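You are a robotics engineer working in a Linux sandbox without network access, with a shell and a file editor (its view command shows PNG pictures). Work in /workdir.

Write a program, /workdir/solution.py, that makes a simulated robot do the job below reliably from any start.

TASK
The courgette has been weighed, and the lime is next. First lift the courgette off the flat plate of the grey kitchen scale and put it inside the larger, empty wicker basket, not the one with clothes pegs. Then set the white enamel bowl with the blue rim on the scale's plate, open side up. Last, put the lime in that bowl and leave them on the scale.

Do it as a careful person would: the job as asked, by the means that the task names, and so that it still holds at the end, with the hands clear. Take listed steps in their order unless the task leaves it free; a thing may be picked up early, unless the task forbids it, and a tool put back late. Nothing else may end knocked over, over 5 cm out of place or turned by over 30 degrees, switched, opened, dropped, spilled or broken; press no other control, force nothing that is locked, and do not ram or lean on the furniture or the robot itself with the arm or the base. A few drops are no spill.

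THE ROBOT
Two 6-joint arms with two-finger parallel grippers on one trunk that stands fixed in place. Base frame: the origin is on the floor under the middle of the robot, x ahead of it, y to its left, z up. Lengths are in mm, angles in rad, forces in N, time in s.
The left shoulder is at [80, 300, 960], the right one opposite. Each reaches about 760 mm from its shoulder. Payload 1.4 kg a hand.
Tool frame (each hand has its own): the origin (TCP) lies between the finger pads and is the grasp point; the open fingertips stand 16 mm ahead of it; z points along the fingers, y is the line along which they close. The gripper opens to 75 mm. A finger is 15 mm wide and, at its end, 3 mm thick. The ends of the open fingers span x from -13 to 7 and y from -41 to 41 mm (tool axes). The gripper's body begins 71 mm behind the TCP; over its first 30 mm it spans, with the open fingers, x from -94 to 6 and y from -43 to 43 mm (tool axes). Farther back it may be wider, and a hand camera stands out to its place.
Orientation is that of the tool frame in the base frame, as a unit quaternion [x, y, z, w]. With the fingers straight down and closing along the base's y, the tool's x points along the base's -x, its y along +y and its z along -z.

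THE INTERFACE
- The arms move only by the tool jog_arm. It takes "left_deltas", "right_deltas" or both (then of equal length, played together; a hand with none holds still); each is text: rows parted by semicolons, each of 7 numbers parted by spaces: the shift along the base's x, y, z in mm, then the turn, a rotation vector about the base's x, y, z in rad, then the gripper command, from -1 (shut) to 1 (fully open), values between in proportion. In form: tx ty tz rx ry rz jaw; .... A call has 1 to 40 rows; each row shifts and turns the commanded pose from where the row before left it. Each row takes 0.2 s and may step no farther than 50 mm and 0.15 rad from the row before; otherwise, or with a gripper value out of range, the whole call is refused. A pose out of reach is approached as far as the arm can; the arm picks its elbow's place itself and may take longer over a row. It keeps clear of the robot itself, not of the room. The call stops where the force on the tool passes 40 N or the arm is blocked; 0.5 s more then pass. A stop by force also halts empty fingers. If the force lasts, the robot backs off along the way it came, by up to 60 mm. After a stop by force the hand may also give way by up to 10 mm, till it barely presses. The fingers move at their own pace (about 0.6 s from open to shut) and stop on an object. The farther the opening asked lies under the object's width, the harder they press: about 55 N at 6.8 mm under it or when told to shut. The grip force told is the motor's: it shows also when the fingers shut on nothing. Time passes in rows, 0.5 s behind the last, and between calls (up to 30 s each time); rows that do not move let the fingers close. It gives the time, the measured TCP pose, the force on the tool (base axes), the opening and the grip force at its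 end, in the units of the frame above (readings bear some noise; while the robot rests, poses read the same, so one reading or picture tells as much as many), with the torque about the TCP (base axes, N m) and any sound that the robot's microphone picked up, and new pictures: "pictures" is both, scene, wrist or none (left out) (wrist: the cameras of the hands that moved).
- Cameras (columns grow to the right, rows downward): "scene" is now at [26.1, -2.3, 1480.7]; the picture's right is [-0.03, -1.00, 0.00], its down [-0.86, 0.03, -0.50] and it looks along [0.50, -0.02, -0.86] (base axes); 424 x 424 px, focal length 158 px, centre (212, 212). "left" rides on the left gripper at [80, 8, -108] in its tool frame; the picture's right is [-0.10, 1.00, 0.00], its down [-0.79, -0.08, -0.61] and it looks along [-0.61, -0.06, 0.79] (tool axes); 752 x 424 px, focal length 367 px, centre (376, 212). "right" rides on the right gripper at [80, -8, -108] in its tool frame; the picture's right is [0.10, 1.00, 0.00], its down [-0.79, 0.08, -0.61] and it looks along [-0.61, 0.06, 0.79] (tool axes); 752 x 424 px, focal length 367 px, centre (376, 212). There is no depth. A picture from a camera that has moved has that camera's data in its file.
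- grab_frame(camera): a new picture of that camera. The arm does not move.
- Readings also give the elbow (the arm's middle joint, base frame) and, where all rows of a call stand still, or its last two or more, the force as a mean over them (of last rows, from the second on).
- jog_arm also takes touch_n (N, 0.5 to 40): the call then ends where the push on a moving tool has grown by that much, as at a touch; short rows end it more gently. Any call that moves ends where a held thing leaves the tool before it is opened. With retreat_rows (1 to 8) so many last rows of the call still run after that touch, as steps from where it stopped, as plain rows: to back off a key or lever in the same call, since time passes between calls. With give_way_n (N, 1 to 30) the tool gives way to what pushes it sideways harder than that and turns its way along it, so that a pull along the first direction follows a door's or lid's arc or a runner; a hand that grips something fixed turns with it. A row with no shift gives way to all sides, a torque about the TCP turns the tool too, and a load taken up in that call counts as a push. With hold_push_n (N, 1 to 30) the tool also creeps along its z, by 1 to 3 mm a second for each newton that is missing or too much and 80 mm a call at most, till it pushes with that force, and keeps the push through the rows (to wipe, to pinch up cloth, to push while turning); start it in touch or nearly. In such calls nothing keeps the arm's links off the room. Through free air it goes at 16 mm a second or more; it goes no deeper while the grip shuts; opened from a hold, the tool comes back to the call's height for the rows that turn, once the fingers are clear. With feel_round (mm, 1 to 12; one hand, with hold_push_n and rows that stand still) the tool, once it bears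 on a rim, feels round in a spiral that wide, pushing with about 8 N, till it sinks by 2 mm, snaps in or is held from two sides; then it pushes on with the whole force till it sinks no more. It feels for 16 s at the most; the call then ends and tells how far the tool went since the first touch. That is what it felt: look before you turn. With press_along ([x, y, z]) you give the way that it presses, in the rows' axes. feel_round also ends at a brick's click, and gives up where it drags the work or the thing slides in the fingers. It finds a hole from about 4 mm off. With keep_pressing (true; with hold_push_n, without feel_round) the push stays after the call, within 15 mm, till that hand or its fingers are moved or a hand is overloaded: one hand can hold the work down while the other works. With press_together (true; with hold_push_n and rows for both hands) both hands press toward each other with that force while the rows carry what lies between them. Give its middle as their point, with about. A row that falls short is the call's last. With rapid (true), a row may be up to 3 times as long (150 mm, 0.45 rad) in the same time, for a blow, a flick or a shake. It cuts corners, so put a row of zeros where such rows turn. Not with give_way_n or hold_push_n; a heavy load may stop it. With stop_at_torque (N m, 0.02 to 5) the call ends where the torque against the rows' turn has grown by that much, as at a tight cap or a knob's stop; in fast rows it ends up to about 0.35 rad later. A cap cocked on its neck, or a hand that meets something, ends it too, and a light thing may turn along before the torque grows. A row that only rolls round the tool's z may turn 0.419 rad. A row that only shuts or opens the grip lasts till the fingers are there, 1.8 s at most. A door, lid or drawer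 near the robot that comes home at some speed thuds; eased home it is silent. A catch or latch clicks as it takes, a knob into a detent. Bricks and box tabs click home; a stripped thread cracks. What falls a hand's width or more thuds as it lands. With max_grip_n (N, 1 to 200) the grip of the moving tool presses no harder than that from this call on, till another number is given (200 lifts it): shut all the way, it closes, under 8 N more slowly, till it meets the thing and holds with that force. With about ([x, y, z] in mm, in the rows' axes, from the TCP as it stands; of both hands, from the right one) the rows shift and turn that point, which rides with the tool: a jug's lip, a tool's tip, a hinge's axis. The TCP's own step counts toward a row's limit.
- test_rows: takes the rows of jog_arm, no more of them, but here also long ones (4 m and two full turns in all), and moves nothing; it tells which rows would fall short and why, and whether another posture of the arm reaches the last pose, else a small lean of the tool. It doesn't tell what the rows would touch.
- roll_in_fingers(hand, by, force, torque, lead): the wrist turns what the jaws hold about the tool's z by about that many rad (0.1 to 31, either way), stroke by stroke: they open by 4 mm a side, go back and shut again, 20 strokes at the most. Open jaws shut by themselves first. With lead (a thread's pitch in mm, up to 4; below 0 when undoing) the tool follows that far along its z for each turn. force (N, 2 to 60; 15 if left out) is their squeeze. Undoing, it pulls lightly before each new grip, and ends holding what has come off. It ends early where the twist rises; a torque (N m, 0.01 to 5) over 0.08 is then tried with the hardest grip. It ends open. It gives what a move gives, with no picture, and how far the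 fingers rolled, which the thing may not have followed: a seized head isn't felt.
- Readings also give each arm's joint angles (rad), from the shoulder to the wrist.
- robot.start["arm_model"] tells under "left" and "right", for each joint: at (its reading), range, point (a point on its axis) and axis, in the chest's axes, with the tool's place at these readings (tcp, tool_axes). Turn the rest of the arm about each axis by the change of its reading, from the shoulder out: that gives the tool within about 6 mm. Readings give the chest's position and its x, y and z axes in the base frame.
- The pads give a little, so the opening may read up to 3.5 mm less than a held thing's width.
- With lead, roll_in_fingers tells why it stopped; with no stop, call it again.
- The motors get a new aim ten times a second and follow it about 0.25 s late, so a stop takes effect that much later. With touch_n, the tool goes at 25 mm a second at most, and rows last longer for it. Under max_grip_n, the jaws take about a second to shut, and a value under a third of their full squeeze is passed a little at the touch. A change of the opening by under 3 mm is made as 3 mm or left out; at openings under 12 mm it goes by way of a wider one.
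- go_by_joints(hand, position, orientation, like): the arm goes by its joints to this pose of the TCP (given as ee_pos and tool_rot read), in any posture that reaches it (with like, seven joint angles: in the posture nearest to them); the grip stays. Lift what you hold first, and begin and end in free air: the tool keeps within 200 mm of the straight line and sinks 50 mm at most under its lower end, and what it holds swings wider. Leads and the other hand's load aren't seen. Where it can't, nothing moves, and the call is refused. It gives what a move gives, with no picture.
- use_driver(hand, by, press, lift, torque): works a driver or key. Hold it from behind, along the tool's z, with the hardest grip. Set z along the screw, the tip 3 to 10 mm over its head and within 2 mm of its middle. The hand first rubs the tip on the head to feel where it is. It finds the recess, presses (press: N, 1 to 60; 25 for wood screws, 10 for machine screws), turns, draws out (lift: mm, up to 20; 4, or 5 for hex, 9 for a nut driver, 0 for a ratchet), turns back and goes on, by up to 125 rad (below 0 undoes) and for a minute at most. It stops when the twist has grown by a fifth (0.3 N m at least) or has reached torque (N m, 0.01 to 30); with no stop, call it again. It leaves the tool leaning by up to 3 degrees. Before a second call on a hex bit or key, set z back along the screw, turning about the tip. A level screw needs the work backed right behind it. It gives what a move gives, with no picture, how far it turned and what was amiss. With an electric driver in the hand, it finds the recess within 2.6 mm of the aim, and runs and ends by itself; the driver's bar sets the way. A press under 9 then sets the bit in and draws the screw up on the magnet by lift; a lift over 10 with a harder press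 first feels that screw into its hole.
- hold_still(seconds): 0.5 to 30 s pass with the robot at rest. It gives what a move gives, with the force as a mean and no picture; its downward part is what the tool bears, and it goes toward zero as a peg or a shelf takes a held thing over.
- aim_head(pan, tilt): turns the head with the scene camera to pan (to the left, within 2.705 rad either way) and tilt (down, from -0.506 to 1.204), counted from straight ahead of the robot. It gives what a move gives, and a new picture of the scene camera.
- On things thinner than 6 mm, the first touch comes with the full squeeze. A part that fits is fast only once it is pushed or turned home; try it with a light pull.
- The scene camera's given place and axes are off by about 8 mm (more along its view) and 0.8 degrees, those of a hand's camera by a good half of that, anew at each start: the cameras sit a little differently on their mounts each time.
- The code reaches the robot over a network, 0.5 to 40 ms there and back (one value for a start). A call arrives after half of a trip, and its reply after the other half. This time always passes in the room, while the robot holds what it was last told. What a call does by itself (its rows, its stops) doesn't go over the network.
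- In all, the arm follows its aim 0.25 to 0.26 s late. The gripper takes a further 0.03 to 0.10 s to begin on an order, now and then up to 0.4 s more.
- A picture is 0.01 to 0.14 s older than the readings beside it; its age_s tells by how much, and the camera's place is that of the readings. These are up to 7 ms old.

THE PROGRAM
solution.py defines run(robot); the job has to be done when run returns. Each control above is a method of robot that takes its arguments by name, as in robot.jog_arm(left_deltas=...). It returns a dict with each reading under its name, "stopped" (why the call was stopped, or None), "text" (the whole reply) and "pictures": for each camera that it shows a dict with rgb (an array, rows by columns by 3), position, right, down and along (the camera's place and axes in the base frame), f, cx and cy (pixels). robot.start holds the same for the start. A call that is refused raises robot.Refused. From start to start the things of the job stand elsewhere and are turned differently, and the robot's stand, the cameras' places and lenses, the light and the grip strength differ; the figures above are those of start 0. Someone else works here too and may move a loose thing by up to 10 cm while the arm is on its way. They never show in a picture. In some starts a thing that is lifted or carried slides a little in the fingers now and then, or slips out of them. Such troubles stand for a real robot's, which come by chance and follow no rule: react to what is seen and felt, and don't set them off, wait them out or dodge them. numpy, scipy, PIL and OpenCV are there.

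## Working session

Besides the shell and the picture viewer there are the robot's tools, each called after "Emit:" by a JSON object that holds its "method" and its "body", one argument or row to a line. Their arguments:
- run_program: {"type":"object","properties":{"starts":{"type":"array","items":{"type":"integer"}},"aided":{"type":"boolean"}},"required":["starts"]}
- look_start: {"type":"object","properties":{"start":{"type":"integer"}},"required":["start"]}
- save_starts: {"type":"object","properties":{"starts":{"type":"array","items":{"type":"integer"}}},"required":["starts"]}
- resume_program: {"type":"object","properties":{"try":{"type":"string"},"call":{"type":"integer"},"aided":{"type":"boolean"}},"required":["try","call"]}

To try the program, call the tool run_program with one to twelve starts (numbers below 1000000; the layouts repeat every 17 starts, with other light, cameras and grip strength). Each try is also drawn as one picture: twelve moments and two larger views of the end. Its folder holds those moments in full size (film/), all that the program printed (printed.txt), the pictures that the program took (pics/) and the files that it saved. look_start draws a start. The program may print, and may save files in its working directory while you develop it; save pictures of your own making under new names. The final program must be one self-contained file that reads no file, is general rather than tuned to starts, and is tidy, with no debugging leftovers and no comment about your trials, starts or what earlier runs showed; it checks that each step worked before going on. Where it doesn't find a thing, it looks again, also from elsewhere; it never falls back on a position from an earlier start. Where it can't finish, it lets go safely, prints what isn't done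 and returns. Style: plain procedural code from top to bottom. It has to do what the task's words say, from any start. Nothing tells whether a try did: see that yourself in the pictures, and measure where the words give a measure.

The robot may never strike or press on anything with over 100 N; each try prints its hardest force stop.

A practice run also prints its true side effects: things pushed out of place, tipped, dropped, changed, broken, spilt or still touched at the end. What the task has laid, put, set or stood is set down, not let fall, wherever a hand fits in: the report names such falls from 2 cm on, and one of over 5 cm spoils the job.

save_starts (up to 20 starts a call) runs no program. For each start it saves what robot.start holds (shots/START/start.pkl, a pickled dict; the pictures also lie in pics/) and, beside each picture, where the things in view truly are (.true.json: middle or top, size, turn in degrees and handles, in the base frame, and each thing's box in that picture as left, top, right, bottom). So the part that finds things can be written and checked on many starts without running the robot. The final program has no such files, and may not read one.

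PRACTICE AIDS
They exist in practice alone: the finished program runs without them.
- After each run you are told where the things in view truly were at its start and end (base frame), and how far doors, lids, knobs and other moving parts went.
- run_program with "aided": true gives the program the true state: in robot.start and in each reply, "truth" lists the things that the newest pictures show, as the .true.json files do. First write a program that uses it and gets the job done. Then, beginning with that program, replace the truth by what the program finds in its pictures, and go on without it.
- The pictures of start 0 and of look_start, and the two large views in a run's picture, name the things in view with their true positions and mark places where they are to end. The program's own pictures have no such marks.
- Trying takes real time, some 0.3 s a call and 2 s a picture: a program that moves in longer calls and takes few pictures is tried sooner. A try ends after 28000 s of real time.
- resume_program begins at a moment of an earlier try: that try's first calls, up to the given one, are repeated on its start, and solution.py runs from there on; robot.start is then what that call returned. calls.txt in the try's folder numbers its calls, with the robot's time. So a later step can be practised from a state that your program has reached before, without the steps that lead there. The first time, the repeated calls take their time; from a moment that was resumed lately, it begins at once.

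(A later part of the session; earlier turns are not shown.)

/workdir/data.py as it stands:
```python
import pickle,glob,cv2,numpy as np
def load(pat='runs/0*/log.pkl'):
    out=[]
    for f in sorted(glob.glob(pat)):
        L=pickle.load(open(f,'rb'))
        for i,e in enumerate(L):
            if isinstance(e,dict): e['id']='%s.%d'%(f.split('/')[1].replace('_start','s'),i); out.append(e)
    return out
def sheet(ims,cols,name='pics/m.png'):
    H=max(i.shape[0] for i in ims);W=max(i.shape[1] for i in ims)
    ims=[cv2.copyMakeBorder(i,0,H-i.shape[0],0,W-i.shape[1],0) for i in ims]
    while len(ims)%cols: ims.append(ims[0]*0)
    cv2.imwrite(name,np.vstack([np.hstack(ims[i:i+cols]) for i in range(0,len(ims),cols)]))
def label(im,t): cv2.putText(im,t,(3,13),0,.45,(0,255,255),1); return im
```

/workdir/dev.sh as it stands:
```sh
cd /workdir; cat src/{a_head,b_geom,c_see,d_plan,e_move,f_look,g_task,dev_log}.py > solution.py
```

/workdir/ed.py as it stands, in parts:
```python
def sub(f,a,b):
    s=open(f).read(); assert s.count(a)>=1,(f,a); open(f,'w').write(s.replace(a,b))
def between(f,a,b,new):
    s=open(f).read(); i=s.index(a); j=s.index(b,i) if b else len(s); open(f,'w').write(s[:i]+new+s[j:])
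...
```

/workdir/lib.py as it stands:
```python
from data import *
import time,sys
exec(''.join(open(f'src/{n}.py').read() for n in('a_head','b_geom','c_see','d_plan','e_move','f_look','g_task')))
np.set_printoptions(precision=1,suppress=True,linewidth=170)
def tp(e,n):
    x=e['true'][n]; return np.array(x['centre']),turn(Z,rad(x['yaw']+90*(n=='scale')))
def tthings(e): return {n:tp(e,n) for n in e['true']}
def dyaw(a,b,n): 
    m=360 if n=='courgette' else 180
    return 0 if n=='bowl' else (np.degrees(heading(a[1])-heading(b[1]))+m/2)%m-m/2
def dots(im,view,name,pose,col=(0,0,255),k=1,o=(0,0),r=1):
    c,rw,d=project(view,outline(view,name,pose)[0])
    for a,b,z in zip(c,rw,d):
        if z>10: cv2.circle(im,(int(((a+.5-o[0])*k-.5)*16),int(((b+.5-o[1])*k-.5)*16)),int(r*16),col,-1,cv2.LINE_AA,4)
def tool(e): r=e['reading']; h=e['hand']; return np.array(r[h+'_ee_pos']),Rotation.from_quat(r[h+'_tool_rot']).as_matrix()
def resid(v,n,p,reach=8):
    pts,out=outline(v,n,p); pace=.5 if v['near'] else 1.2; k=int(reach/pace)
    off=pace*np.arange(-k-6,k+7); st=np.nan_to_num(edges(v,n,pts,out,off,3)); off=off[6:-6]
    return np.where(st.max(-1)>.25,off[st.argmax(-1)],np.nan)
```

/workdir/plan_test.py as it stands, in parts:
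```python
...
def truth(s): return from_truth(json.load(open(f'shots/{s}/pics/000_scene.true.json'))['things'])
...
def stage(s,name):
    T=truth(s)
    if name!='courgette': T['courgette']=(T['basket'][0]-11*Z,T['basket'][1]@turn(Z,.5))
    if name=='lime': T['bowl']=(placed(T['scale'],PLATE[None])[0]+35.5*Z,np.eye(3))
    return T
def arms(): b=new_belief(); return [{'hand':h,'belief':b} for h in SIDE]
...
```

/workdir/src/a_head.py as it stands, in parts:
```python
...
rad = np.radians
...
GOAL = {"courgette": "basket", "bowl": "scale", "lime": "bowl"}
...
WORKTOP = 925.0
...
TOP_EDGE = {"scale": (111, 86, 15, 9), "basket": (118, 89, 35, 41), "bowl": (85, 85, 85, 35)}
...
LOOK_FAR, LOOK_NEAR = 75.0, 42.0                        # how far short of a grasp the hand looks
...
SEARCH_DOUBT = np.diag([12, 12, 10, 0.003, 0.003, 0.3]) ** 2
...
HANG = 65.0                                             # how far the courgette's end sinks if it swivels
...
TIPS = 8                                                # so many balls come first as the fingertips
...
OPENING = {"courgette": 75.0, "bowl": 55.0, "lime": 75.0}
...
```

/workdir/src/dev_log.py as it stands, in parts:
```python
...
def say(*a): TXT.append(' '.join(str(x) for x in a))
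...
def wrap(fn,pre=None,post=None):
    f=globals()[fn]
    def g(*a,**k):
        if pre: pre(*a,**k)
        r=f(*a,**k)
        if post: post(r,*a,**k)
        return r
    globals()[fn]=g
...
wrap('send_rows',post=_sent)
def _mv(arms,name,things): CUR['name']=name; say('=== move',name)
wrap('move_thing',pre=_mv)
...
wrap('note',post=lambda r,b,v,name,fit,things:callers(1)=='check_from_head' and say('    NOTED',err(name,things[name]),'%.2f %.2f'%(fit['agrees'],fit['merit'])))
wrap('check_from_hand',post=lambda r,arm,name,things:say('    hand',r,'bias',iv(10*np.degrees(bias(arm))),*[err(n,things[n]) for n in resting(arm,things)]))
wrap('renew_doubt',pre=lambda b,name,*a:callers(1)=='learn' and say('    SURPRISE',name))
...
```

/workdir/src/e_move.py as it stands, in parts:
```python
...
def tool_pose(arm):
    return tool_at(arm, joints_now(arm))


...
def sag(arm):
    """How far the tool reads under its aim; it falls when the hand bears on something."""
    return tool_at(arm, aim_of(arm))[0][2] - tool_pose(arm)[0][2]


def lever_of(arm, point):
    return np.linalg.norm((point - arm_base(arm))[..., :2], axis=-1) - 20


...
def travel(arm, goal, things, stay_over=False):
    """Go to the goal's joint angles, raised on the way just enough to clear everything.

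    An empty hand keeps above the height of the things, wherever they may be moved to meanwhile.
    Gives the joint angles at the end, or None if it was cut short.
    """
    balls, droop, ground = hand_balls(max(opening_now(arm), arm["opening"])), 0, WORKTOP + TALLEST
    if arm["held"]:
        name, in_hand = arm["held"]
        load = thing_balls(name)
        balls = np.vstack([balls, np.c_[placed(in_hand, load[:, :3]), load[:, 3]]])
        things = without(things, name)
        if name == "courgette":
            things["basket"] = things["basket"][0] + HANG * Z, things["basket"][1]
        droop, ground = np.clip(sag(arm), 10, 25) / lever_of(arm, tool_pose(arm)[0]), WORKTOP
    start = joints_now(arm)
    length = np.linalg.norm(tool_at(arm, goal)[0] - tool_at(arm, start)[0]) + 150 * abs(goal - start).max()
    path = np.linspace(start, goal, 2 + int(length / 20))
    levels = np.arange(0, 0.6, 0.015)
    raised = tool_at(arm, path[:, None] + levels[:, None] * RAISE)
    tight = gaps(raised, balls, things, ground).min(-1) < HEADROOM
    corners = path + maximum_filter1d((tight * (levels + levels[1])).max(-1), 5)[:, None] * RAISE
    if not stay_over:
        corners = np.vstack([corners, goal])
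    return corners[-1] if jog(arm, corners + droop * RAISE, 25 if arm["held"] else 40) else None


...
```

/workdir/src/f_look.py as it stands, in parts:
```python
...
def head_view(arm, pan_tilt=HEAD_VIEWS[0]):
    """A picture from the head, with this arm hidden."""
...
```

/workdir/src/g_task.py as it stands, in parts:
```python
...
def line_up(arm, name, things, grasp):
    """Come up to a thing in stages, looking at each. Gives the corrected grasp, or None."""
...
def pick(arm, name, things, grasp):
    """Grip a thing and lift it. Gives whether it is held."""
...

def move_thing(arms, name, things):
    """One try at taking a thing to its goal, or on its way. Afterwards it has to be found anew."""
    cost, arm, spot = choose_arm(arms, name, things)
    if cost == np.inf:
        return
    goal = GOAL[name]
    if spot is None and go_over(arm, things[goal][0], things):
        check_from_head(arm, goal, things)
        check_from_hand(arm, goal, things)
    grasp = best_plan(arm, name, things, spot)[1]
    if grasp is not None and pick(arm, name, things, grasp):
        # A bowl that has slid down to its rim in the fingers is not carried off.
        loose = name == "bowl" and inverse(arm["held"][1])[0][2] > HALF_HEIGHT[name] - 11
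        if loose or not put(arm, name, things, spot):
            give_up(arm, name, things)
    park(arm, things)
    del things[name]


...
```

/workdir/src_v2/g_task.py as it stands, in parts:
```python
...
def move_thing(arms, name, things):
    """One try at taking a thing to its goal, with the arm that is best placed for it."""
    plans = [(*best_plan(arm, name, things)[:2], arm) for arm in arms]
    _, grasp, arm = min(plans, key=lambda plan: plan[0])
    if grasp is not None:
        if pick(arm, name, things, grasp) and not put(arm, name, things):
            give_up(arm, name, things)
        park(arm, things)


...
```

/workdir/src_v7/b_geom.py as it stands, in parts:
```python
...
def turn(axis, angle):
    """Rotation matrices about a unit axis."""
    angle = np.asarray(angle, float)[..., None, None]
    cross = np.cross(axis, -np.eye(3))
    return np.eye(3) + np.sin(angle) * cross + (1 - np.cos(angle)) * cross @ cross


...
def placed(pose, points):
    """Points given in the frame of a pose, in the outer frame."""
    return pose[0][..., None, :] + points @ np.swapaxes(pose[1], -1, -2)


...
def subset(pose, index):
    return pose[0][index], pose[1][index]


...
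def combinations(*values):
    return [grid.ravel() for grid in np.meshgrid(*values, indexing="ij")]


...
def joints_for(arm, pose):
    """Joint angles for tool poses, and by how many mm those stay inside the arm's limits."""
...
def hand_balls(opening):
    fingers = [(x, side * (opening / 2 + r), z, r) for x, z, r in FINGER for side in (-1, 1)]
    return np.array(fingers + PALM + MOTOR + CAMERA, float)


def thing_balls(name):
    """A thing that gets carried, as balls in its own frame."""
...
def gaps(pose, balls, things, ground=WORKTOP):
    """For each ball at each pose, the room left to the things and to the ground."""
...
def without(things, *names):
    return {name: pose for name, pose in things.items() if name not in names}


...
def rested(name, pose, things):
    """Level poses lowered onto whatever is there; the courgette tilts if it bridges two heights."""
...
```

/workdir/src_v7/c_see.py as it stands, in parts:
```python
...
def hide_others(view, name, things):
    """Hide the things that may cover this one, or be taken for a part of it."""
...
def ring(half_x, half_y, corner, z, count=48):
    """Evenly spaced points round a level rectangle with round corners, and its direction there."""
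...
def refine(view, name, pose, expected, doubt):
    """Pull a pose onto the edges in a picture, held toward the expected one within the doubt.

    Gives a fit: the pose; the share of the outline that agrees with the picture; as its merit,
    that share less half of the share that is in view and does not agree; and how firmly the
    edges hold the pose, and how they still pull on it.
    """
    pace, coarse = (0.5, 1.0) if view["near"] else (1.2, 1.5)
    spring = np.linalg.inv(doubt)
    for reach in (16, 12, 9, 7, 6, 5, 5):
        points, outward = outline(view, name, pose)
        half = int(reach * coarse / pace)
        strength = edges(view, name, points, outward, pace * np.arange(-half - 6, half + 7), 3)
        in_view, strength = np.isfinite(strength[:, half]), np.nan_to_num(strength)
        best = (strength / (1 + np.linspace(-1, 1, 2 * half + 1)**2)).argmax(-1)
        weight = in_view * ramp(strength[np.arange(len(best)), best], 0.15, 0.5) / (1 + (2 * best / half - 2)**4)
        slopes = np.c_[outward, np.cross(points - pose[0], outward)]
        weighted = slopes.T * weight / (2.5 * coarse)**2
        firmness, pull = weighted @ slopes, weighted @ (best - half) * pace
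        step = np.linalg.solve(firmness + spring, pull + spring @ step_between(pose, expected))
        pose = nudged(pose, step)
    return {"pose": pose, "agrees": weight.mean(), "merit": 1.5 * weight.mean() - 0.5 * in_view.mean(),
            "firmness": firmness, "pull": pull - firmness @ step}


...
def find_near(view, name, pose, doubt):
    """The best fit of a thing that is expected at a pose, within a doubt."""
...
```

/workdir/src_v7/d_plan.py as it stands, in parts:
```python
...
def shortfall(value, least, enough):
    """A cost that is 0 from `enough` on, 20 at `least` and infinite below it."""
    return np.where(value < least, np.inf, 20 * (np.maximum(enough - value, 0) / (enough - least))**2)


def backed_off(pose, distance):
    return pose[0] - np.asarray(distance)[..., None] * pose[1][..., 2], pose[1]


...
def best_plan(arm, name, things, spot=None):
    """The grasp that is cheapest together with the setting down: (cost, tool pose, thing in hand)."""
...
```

```bash
cd /workdir; ls runs | cut -c1-3 | uniq -c | tr '\n' ' '
cat > t_nb2.py <<'E'
from lib import *
import lib, copy
from multiprocessing import Pool
cv2.setNumThreads(1)
D=[e for e in load(sys.argv[1]) if e.get('who')=='check_from_head' and 'arm' in e and not e['arm']['held'] and any(f['kind']=='any' for f in e['fits'])]
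def one(i):
    e=D[i]; f=[f for f in e['fits'] if f['kind']=='any'][-1]; th=copy.deepcopy(f['args'][0])
    class Rb:
        def aim_head(s,**k): return {'pictures':{'scene':e['pic']}}
    arm=dict(copy.deepcopy(e['arm']),reading=e['reading'],robot=Rb())
    view=head_view(arm); out=[]
    for n in ('basket','bowl'):
        if n in th and n!=f['name']:
            a=find_near(hide_others(view,n,th),n,th[n],SEARCH_DOUBT)
            d=lambda x:np.linalg.norm((x['pose'][0]-th[n][0])[:2])
            tr=np.linalg.norm((tp(e,n)[0]-th[n][0])[:2]) if n in e['true'] else -1
            inv=(1.5*a['agrees']-a['merit'])*2
            out.append((a['agrees']/max(inv,1e-3),inv,'%-12s %s for %s true move %3.0f | near d%3.0f agr %.2f view %.2f mer %.2f'%(e['id'],n[:2],f['name'][:2],tr,d(a),a['agrees'],inv,a['merit'])))
    return out
with Pool(2) as P: R=sum(P.map(one,range(len(D))),[])
print(len(D),len(R))
for r in sorted(R):
    if r[0]<.56 and r[1]>.12: print('%.2f'%r[0],r[2])
E
python t_nb2.py 'runs/0[12]*/log.pkl'
```

```text
      1 002       1 003       1 004       1 005       1 006       4 007       1 008       9 009       2 010       8 011       3 012       8 013      10 014      12 015       1 016      12 017       2 018       1 019       2 020       1 021       1 022      12 023      12 024       5 025       4 026       2 027 890 1381
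0.08 023s3007.3   ba for co true move  -1 | near d  1 agr 0.01 view 0.17 mer -0.06
0.10 014s107.3    ba for co true move  -1 | near d  1 agr 0.02 view 0.21 mer -0.07
0.20 017s2005.5   ba for co true move  -1 | near d  7 agr 0.07 view 0.35 mer -0.07
0.21 017s2005.3   ba for co true move  -1 | near d 13 agr 0.08 view 0.35 mer -0.06
0.22 015s112.3    ba for co true move  -1 | near d  9 agr 0.06 view 0.29 mer -0.05
0.25 027s3011.4   ba for co true move  99 | near d 14 agr 0.10 view 0.40 mer -0.05
0.25 015s112.5    ba for co true move  -1 | near d  8 agr 0.09 view 0.35 mer -0.04
0.29 027s3011.6   ba for co true move 107 | near d 13 agr 0.13 view 0.46 mer -0.03
0.29 013s41.5     ba for co true move  81 | near d 21 agr 0.13 view 0.44 mer -0.03
0.32 015s120.3    ba for co true move  -1 | near d  5 agr 0.08 view 0.25 mer -0.01
0.34 013s41.3     ba for co true move  84 | near d 19 agr 0.12 view 0.35 mer 0.00
0.34 023s3008.5   ba for co true move  -1 | near d 15 agr 0.13 view 0.38 mer 0.01
0.36 017s2002.5   ba for co true move  -1 | near d 21 agr 0.22 view 0.62 mer 0.02
0.36 015s118.5    ba for co true move  -1 | near d 15 agr 0.16 view 0.44 mer 0.02
0.37 024s3017.5   ba for co true move  -1 | near d 10 agr 0.16 view 0.42 mer 0.03
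0.41 017s2007.5   ba for co true move  -1 | near d 14 agr 0.14 view 0.35 mer 0.04
0.43 024s3017.3   ba for co true move  -1 | near d  9 agr 0.12 view 0.29 mer 0.04
0.43 017s2011.3   ba for co true move  -1 | near d  3 agr 0.13 view 0.29 mer 0.04
0.45 015s114.5    ba for co true move  -1 | near d  2 agr 0.26 view 0.56 mer 0.10
0.46 025s3004.5   ba for co true move   6 | near d  4 agr 0.27 view 0.58 mer 0.11
0.46 017s2010.3   ba for co true move  -1 | near d  4 agr 0.09 view 0.19 mer 0.04
0.47 013s39.3     ba for co true move   6 | near d  1 agr 0.17 view 0.35 mer 0.07
0.48 023s3004.3   ba for co true move  -1 | near d  1 agr 0.23 view 0.48 mer 0.11
0.49 025s3004.3   ba for co true move   4 | near d  2 agr 0.24 view 0.50 mer 0.12
0.49 023s3004.5   ba for co true move  -1 | near d  4 agr 0.28 view 0.56 mer 0.13
0.49 020s2005.5   ba for co true move   9 | near d  3 agr 0.19 view 0.40 mer 0.09
0.50 023s3008.3   ba for co true move  -1 | near d 30 agr 0.17 view 0.33 mer 0.08
0.50 017s2001.5   ba for co true move  -1 | near d  2 agr 0.28 view 0.56 mer 0.14
0.51 015s114.3    ba for co true move  -1 | near d  2 agr 0.23 view 0.46 mer 0.12
0.51 015s110.5    ba for co true move  -1 | near d 31 agr 0.22 view 0.44 mer 0.12
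0.52 017s2001.3   ba for co true move  -1 | near d  4 agr 0.25 view 0.48 mer 0.13
0.52 017s2011.5   ba for co true move  -1 | near d  1 agr 0.22 view 0.42 mer 0.12
0.52 014s104.5    ba for co true move  -1 | near d  2 agr 0.22 view 0.42 mer 0.12
0.53 025s3006.28  ba for li true move   6 | near d  3 agr 0.29 view 0.54 mer 0.16
0.54 012s33.3     ba for co true move  11 | near d  1 agr 0.18 view 0.33 mer 0.10
0.54 013s36.5     ba for co true move   8 | near d  4 agr 0.21 view 0.40 mer 0.12
0.55 017s2001.11  bo for sc true move  -1 | near d 15 agr 0.18 view 0.33 mer 0.11
0.55 015s110.3    ba for co true move  -1 | near d 28 agr 0.21 view 0.38 mer 0.12
0.56 015s113.5    ba for co true move  -1 | near d 35 agr 0.29 view 0.52 mer 0.17
```

```bash
cd /workdir; for r in 023_start3007 014_start107 017_start2005 015_start112 015_start120 023_start3008 017_start2002 015_start118 024_start3017 017_start2007 017_start2011 015_start114 017_start2010 023_start3004 015_start110; do echo -n "$r "; grep SURVEY runs/$r/log.txt | head -2 | grep -o 'ba\[[^]]*\]' | tr '\n' ' '; echo; done
cat plan_test.py | head -30
cat > t_low.py <<'E'
from plan_test import *
from multiprocessing import Pool
def job(s):
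    out=''
    for name in GOAL:
        T=stage(s,name); a,p=min(((a,best_plan(a,name,T)) for a in arms()),key=lambda x:x[1][0])
        if p[1] is None: out+=' none'; continue
        b=hand_balls(OPENING[name])[TIPS:]; P=placed(p[1],b[:,:3]); low=(P[:,2]-b[:,3])
        worst={}
        for n in ('basket','bowl'):
            if n==name: continue
            w=99
            for ang in range(0,360,20):
                for dd in (50,75,100):
                    U=dict(T); U[n]=(T[n][0]+turn(Z,rad(ang))@[dd,0,0],T[n][1])
                    balls=thing_balls(n) if n!='basket' else np.c_[ring(*TOP_EDGE['basket'])[0]*[.9,.9,0]-[0,0,35],np.zeros(48)]
                    if gaps(U[n],balls,without(U,n),0).min()<3: continue
                    w=min(w,gaps(p[1],hand_balls(OPENING[name]),{n:U[n]},0).min())
            worst[n[:2]]=round(w)
        out+=' | %s %s c%3.0f %s'%(name[:2],a['hand'][0],p[0],worst)
    return '%2d'%s+out
if __name__=='__main__':
    with Pool(2) as p: print('\n'.join(p.map(job,range(17))))
E
python t_low.py
```

```text
023_start3007 ba[478 -339 965] ba[482 -345 965] 
014_start107 ba[554 -385 965] ba[544 -365 965] 
017_start2005 ba[603 -304 965] ba[628 -339 965] 
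015_start112 ba[609 -260 965] ba[608 -323 965] 
015_start120 ba[610 -419 965] ba[590 -408 965] 
023_start3008 ba[601 -312 965] ba[568 -392 965] 
017_start2002 ba[573 -334 965] ba[595 -423 965] 
015_start118 ba[600 -294 965] ba[628 -252 965] 
024_start3017 ba[516 -297 965] ba[577 -252 965] 
017_start2007 ba[575 -391 965] ba[600 -467 965] 
017_start2011 ba[535 -347 965] ba[541 -358 965] 
015_start114 ba[501 -348 965] ba[505 -347 965] 
017_start2010 ba[571 -346 965] ba[572 -352 965] 
023_start3004 ba[503 -354 965] ba[504 -354 965] 
015_start110 ba[515 -294 965] ba[532 -297 965] 
import json,time,sys
exec(''.join(open(f'src/{n}.py').read() for n in('a_head','b_geom','c_see','d_plan','e_move','f_look')))
np.set_printoptions(precision=0,suppress=True,linewidth=170)
NAMES={'courgette':'courgette','mending basket':'basket','enamel bowl':'bowl','lime':'lime','kitchen scale':'scale'}
def from_truth(tr):
    return {NAMES[x['name']]:(np.array(x['centre']),turn(Z,rad(x['yaw']+90*(x['name']=='kitchen scale')))) for x in tr if x['name'] in NAMES}
def truth(s): return from_truth(json.load(open(f'shots/{s}/pics/000_scene.true.json'))['things'])
def desc(R): return 'tilt %2.0f lean %3.0f slant %3.0f'%(np.degrees(np.arccos(-R[2,2])),np.degrees(np.arcsin(R[2,1])),np.degrees(np.arctan2(-R[2,0],-R[2,2])))
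def stage(s,name):
    T=truth(s)
    if name!='courgette': T['courgette']=(T['basket'][0]-11*Z,T['basket'][1]@turn(Z,.5))
    if name=='lime': T['bowl']=(placed(T['scale'],PLATE[None])[0]+35.5*Z,np.eye(3))
    return T
def arms(): b=new_belief(); return [{'hand':h,'belief':b} for h in SIDE]
if __name__=='__main__':
    for s in range(17):
        T=truth(s); print(s,*['%s%s'%(n[:2],T[n][0][:2]) for n in COLOUR],'y%.0f'%np.degrees(heading(T['basket'][1])),'|',*['/'.join('%.0f'%best_plan(a,n,stage(s,n))[0] for a in arms()) for n in GOAL])
 0 | co r c 17 {'ba': 75, 'bo': 99} | bo l c  2 {'ba': 99} | li r c  5 {'ba': 99, 'bo': 99}
 1 | co r c 20 {'ba': 6, 'bo': 99} | bo l c 18 {'ba': 99} | li r c  7 {'ba': 99, 'bo': 99}
 2 | co r c 56 {'ba': -23, 'bo': 99} | bo l c 11 {'ba': 99} | li l c 26 {'ba': 99, 'bo': 99}
 3 | co r c 12 {'ba': 19, 'bo': 99} | bo l c  4 {'ba': 99} | li l c 13 {'ba': 99, 'bo': 99}
 4 | co r c 19 {'ba': -16, 'bo': 99} | bo l c  6 {'ba': 99} | li l c 17 {'ba': 99, 'bo': 99}
 5 | co r c 20 {'ba': 13, 'bo': 99} | bo l c  1 {'ba': 99} | li l c  9 {'ba': 99, 'bo': 99}
 6 | co r c 23 {'ba': 28, 'bo': 92} | bo l c 31 {'ba': 99} | li r c  6 {'ba': 99, 'bo': 99}
 7 | co r c  7 {'ba': 35, 'bo': 99} | bo l c 12 {'ba': 99} | li r c 12 {'ba': 99, 'bo': 99}
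 8 | co r c 21 {'ba': 9, 'bo': 99} | bo l c  0 {'ba': 99} | li l c  3 {'ba': 99, 'bo': 99}
 9 | co r c 10 {'ba': 13, 'bo': 99} | bo l c 11 {'ba': 99} | li r c 14 {'ba': 99, 'bo': 99}
10 | co r c 40 {'ba': -17, 'bo': 99} | bo l c  4 {'ba': 99} | li l c 13 {'ba': 99, 'bo': 99}
11 | co r c 20 {'ba': -6, 'bo': 99} | bo l c  0 {'ba': 99} | li l c 10 {'ba': 99, 'bo': 99}
12 | co r c  8 {'ba': 30, 'bo': 99} | bo l c  0 {'ba': 99} | li l c  4 {'ba': 99, 'bo': 99}
13 | co r c 32 {'ba': -14, 'bo': 99} | bo l c  2 {'ba': 99} | li l c 10 {'ba': 99, 'bo': 99}
14 | co r c 19 {'ba': 6, 'bo': 99} | bo l c 21 {'ba': 99} | li l c 41 {'ba': 99, 'bo': 99}
15 | co r c  6 {'ba': 18, 'bo': 99} | bo l c  0 {'ba': 99} | li r c  6 {'ba': 99, 'bo': 99}
16 | co r c 35 {'ba': -23, 'bo': 99} | bo l c  3 {'ba': 99} | li l c 10 {'ba': 99, 'bo': 99}
```

```bash
cd /workdir; cp src_v7/f_look.py src/f_look.py; cp src_v7/g_task.py src/g_task.py; diff -r src src_v7 | head -40; cat ed.py; grep -n "def check_from_head" -A22 src/f_look.py; sed -n 1,48p src/g_task.py
```

```text
diff -r src/a_head.py src_v7/a_head.py
33d32
< TALLEST = 2 * max(HALF_HEIGHT.values())
diff -r src/dev_log.py src_v7/dev_log.py
50d49
< wrap('note',post=lambda r,b,v,name,fit,things:callers(1)=='check_from_head' and say('    NOTED',err(name,things[name]),'%.2f %.2f'%(fit['agrees'],fit['merit'])))
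diff -r src/e_move.py src_v7/e_move.py
121d120
<     An empty hand keeps above the height of the things, wherever they may be moved to meanwhile.
124c123
<     balls, droop, ground = hand_balls(max(opening_now(arm), arm["opening"])), 0, WORKTOP + TALLEST
---
>     balls, droop = hand_balls(max(opening_now(arm), arm["opening"])), 0
132c131
<         droop, ground = np.clip(sag(arm), 10, 25) / lever_of(arm, tool_pose(arm)[0]), WORKTOP
---
>         droop = np.clip(sag(arm), 10, 25) / lever_of(arm, tool_pose(arm)[0])
137,138c136
<     raised = tool_at(arm, path[:, None] + levels[:, None] * RAISE)
<     tight = gaps(raised, balls, things, ground).min(-1) < HEADROOM
---
>     tight = gaps(tool_at(arm, path[:, None] + levels[:, None] * RAISE), balls, things).min(-1) < HEADROOM
def sub(f,a,b):
    s=open(f).read(); assert s.count(a)>=1,(f,a); open(f,'w').write(s.replace(a,b))
def between(f,a,b,new):
    s=open(f).read(); i=s.index(a); j=s.index(b,i) if b else len(s); open(f,'w').write(s[:i]+new+s[j:])
H,G,C,P,M,L,T,D=['src/%s.py'%n for n in('a_head','b_geom','c_see','d_plan','e_move','f_look','g_task','dev_log')]
165:def check_from_head(arm, name, things):
166-    """What the head camera says of a thing: "there", "moved" (its pose is then renewed) or None."""
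167-    view, others, before = check_load(arm, head_view(arm)), resting(arm, things), things[name]
168-    fit = find_near(hide_others(view, name, others), name, before, SEARCH_DOUBT)
169-    elsewhere = find_in(view, name, others, (before[0], 135, 135))
170-    # Where the old place is only hidden, and not seen to be empty, it takes a far better fit elsewhere.
171-    if elsewhere["merit"] > fit["merit"] + (0.15 if fit["merit"] < fit["agrees"] - 0.04 else 0.4):
172-        fit = elsewhere
173-    if not convincing(fit, 0.25):
174-        return None
175-    if min(np.linalg.norm(p - before[0]) for p, _ in (fit["pose"], at_rest(view, name, fit["pose"], others))) < 18:
176-        return "there"
177-    note(arm["belief"], view, name, fit, things)
178-    return "moved"
179-
180-
181-def check_from_hand(arm, name, things):
182-    """Whether the hand's camera shows a thing. What it shows of it, and of the scale, is learnt from."""
183-    if name == "bowl":
184-        too_low = things[name][0][2] + HALF_HEIGHT[name] + 40 - placed(tool_pose(arm), LENS[None])[0, 2]
185-        if too_low > 5:
186-            lift(arm, min(too_low, 40) + 12)
187-    view = check_load(arm, hand_view(arm))


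# ---------------------------------------------------------------- picking and placing

def line_up(arm, name, things, grasp):
    """Come up to a thing in two stages, looking at each. Gives the corrected grasp, or None."""
    distance = LOOK_FAR
    for _ in range(7):
        stand = backed_off(grasp, distance)
        if distance == LOOK_FAR:
            if travel(arm, joints_for(arm, stand)[0], things) is None:
                return None
        else:
            if not slide(arm, stand):
                return None
            settle(arm, joints_for(arm, stand)[0], [3, 3, 5])
        before, planned = things[name], as_read(arm, grasp)
        moved = check_from_head(arm, name, things) == "moved"
        seen = check_from_hand(arm, name, things)
        grasp = follow(arm, name, grasp, before, things) if seen or moved else None
        if grasp is None:
            return None
        change = np.linalg.norm(as_read(arm, grasp)[0] - planned[0])
        if not seen or change > 40 or angle_between(as_read(arm, grasp)[1], planned[1]) > rad(17):
            if distance == LOOK_NEAR:
                slide(arm, backed_off(tool_pose(arm), LOOK_FAR - LOOK_NEAR))
            distance = LOOK_FAR
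        elif distance == LOOK_NEAR and change < 14:
            return grasp
        else:
            distance = LOOK_NEAR
    return None


def between_pads(name, in_hand):
    """The pose of a thing in the tool frame once the pads have pushed it to their middle and squared it."""
    middle, axes = in_hand
    if name == "bowl":
        return in_hand
    if name == "courgette":
        axes = nudged(in_hand, np.r_[0, 0, 0, np.cross(axes[:, 0], unit(axes[:, 0] * [1, 0, 1]))])[1]
    return middle * [1, 0, 1], axes


def pick(arm, name, things, grasp):
    """Grip a thing and lift it. Gives whether it is held."""
    arm["opening"] = OPENING[name]
    grasp = line_up(arm, name, things, grasp)
```

```bash
cd /workdir; cat > e1.py <<'E'
from ed import *
sub(C,'''    return {"pose": pose, "agrees": weight.mean(), "merit": 1.5 * weight.mean() - 0.5 * in_view.mean(),
            "firmness": firmness, "pull": pull - firmness @ step}''','''    agrees, disagrees = weight.mean(), (in_view - weight).mean()
    return {"pose": pose, "agrees": agrees, "disagrees": disagrees, "merit": agrees - disagrees / 2,
            "firmness": firmness, "pull": pull - firmness @ step}''')
sub(C,'''    Gives a fit: the pose; the share of the outline that agrees with the picture; as its merit,
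    that share less half of the share that is in view and does not agree; and how firmly the
    edges hold the pose, and how they still pull on it.''','''    Gives a fit: the pose; the share of the outline that agrees with the picture, the share that
    is in view and does not, and a merit made of both; and how firmly the edges hold the pose,
    and how they still pull on it.''')
sub(L,'''(0.15 if fit["merit"] < fit["agrees"] - 0.04 else 0.4)''','''(0.15 if fit["disagrees"] > 0.08 else 0.4)''')
sub(L,'''def check_from_hand(arm''','''def is_gone(arm, name, things):
    """Whether the head camera shows the place of a thing to be empty, as far as the arm leaves it in view."""
    fit = find_near(head_view(arm), name, things[name], SEARCH_DOUBT)
    return fit["disagrees"] > max(0.2, 1.4 * fit["agrees"])


def check_from_hand(arm''')
sub(T,'''def line_up(arm, name, things, grasp):
    """Come up to a thing in two stages, looking at each. Gives the corrected grasp, or None."""
    distance = LOOK_FAR
''','''def line_up(arm, name, things, grasp, wary):
    """Come up to a thing in stages, looking at each. Gives the corrected grasp, or None.

    If wary, the hand first stops high up, and goes on only while the basket stays in its place.
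    """
    arm["opening"], distance = OPENING[name], LOOK_FAR
    if wary:
        over = travel(arm, joints_for(arm, backed_off(grasp, distance))[0], things, stay_over=True)
        if over is None or is_gone(arm, "basket", things):
            return None
''')
sub(T,'''[3, 3, 5])
''','''[3, 3, 5])
        if wary and is_gone(arm, "basket", things):
            return None
''')
sub(T,'''    """Grip a thing and lift it. Gives whether it is held."""
    arm["opening"] = OPENING[name]
    grasp = line_up(arm, name, things, grasp)
    if grasp is None:
        return False
''','''    """Grip a thing that the hand is lined up with, and lift it. Gives whether it is held."""
''')
sub(T,'def move_thing(arms, name, things):','def move_thing(arms, name, things, wary):')
sub(T,'''    if grasp is not None and pick(''','''    if grasp is not None:
        grasp = line_up(arm, name, things, grasp, wary)
    if grasp is not None and pick(''')
sub(T,'''            move_thing(arms, name, things)
''','''            # At the courgette, the wrist passes low beside the basket.
            move_thing(arms, name, things, wary=name == "courgette" and tries[name] < 3)
''')
sub(D,"def _mv(arms,name,things):","def _mv(arms,name,things,**k):")
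between(D,"wrap('note'","wrap('check_from_hand'","wrap('is_gone',post=lambda r,*a:r and say('    GONE'))\n")
E
python e1.py; cat summ.py
cat > t_moves.py <<'E'
import glob,re,numpy as np,collections
C=collections.Counter()
for f in sorted(glob.glob('runs/0[12]*/log.txt')):
    prev=None; step=None
    for l in open(f):
        if l.startswith('=== move'): step=l.split()[2][:2]
        if l.startswith('SURVEY'):
            cur={n:np.array(list(map(int,v.split()))) for n,v in re.findall(r'(\w\w)\[([^]]*)\]',l)}
            if prev and step:
                C[step,'n']+=1
                for n in cur:
                    if n in prev and n!=step and cur[n][2]>800 and prev[n][2]>800 and np.linalg.norm(cur[n]-prev[n])>32: C[step,n]+=1
            prev=cur; step=None
print(sorted(C.items()))
E
python t_moves.py
```

```text
import sys,glob,re
for f in sorted(glob.glob('runs/%s_start*/log.txt'%sys.argv[1])):
    out=[]
    for l in open(f):
        l=l.strip()
        if l.startswith('=== move'): out.append('\n   '+l[9:11]+':')
        elif 'RELAY' in l: out.append(l[6:])
        elif l.startswith('CHOSE inf'): out.append('NOWAY')
        elif 'STOP' in l: out.append('STOP(%s %s)'%(l.split()[2].split('<')[0],re.sub(r'stopped in row \d+ \(\w+ hand\): ','',l.split('STOP')[1])[:22].strip()))
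        elif l.startswith('SURPRISE'): out.append(l[:11])
        elif l.startswith('head says moved'): out.append('moved-'+l.split()[3][:2])
        elif l.startswith('NOTED'): out.append('N'+l[6:8])
        elif l.startswith('hand False'): out.append('unseen')
        elif l.startswith('follow None'): out.append('noplan')
        elif 'set_fingers<pick' in l: out.append('op'+l.split(' op ')[1].split()[0])
        elif l.startswith('lowered'): out.append('low'+l.split()[1]+' e'+re.search(r'\[.*?\]',l).group(0)+' z'+re.findall(r'\[(.*?)\]',l)[1].split()[2]+' '+re.search(r' (t\d+)',l).group(1) if len(re.findall(r'\[',l))>1 else 'low'+l.split()[1])
        elif 'set_fingers<let_go' in l: out.append('rel')
        elif l.startswith('LOOKED'): out.append('L'+''.join(re.findall(r'co(\[.*?\]) agr',l))+l.split('mer')[1].split()[0])
        elif 'Not done' in l: out.append(l)
        elif l.startswith('grip'):
            a,b=[[int(x) for x in g.split()] for g in re.findall(r'(?:in hand|was) \[(.*?)\]',l)]; d=sum((x-y)**2 for x,y in zip(a,b))**.5; t=int(l.split('turned')[1].split()[0])
            if d>13 or t>12: out.append('slid%d/%d'%(d,t))
        elif 'Traceback' in l: out.append('CRASH')
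    print(f.split('/')[1],*out)
[(('bo', 'n'), 107), (('co', 'ba'), 13), (('co', 'n'), 121), (('li', 'co'), 2), (('li', 'n'), 102)]
```

```bash
cd /workdir; cat > e1.py <<'E'
from ed import *
sub(M,'''            things["basket"] = things["basket"][0] + HANG * Z, things["basket"][1]
        droop, ground = np.clip(sag(arm), 10, 25) / lever_of(arm, tool_pose(arm)[0]), WORKTOP
''','''            things["basket"] = things["basket"][0] + HANG * Z, things["basket"][1]
        else:
            ground = WORKTOP
        droop = np.clip(sag(arm), 10, 25) / lever_of(arm, tool_pose(arm)[0])
''')
sub(M,'''    An empty hand keeps above the height of the things, wherever they may be moved to meanwhile.
''','''    The empty hand and the courgette keep above the height of all things, in case one is moved.
''')
sub('summ.py',"elif l.startswith('NOTED'): out.append('N'+l[6:8])","elif l.startswith('GONE'): out.append('GONE')")
E
python e1.py; bash dev.sh; awk 'length>116' src/[a-g]_*.py; python -m pyflakes <(cat src/{a_head,b_geom,c_see,d_plan,e_move,f_look,g_task}.py) 2>&1 | head
cat > t_one.py <<'E'
from lib import *
import plan_test as pt
T=pt.truth(2)
for b,y in (((651,-206),30),((640,-230),30),((600,-200),30),((730,-298),30),((700,-380),30)):
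    T['basket']=np.array([*b,965.]),turn(Z,rad(y)); A=pt.arms()
    direct=[round(best_plan(a,'courgette',T)[0],0) for a in A]
    x,yy,yaw=combinations([-50,-10],np.arange(-260,261,20),rad([-40,0,40]))
    spots=rested('courgette',(T['scale'][0]+np.c_[x,yy,0*x],turn(Z,yaw)),{})
    room=gaps(spots,thing_balls('courgette'),without(T,'courgette'),0).min(-1)
    cost=np.max([lever_of(a,spots[0]) for a in A],0)+shortfall(room,25,60)
    out=[]
    for i in np.argsort(cost)[:4]:
        s=subset(spots,i); out.append((s[0][:2].round().tolist(),best_plan(A[0],'courgette',T,s)[0].__round__(0),best_plan(A[1],'courgette',T|{'courgette':s})[0].__round__(0)))
    print(b,direct,out)
E
python t_one.py
```

```text
python3.13: No module named pyflakes
(651, -206) [inf, np.float64(87.0)] [([590.0, 243.0], np.float64(22.0), inf), ([590.0, 263.0], np.float64(22.0), inf), ([590.0, 263.0], np.float64(24.0), inf), ([590.0, 283.0], np.float64(22.0), inf)]
(640, -230) [inf, np.float64(65.0)] [([590.0, 243.0], np.float64(22.0), inf), ([590.0, 263.0], np.float64(22.0), inf), ([590.0, 263.0], np.float64(24.0), inf), ([590.0, 283.0], np.float64(22.0), inf)]
(600, -200) [inf, inf] [([590.0, 243.0], np.float64(22.0), inf), ([590.0, 263.0], np.float64(22.0), inf), ([590.0, 263.0], np.float64(24.0), inf), ([590.0, 283.0], np.float64(22.0), inf)]
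(730, -298) [inf, np.float64(70.0)] [([590.0, -97.0], np.float64(29.0), np.float64(35.0)), ([590.0, -117.0], np.float64(31.0), np.float64(35.0)), ([590.0, -137.0], np.float64(33.0), np.float64(35.0)), ([590.0, -157.0], np.float64(36.0), np.float64(35.0))]
(700, -380) [inf, np.float64(67.0)] [([590.0, -97.0], np.float64(29.0), np.float64(28.0)), ([590.0, -117.0], np.float64(31.0), np.float64(28.0)), ([590.0, -137.0], np.float64(33.0), np.float64(28.0)), ([590.0, -157.0], np.float64(36.0), np.float64(28.0))]
```

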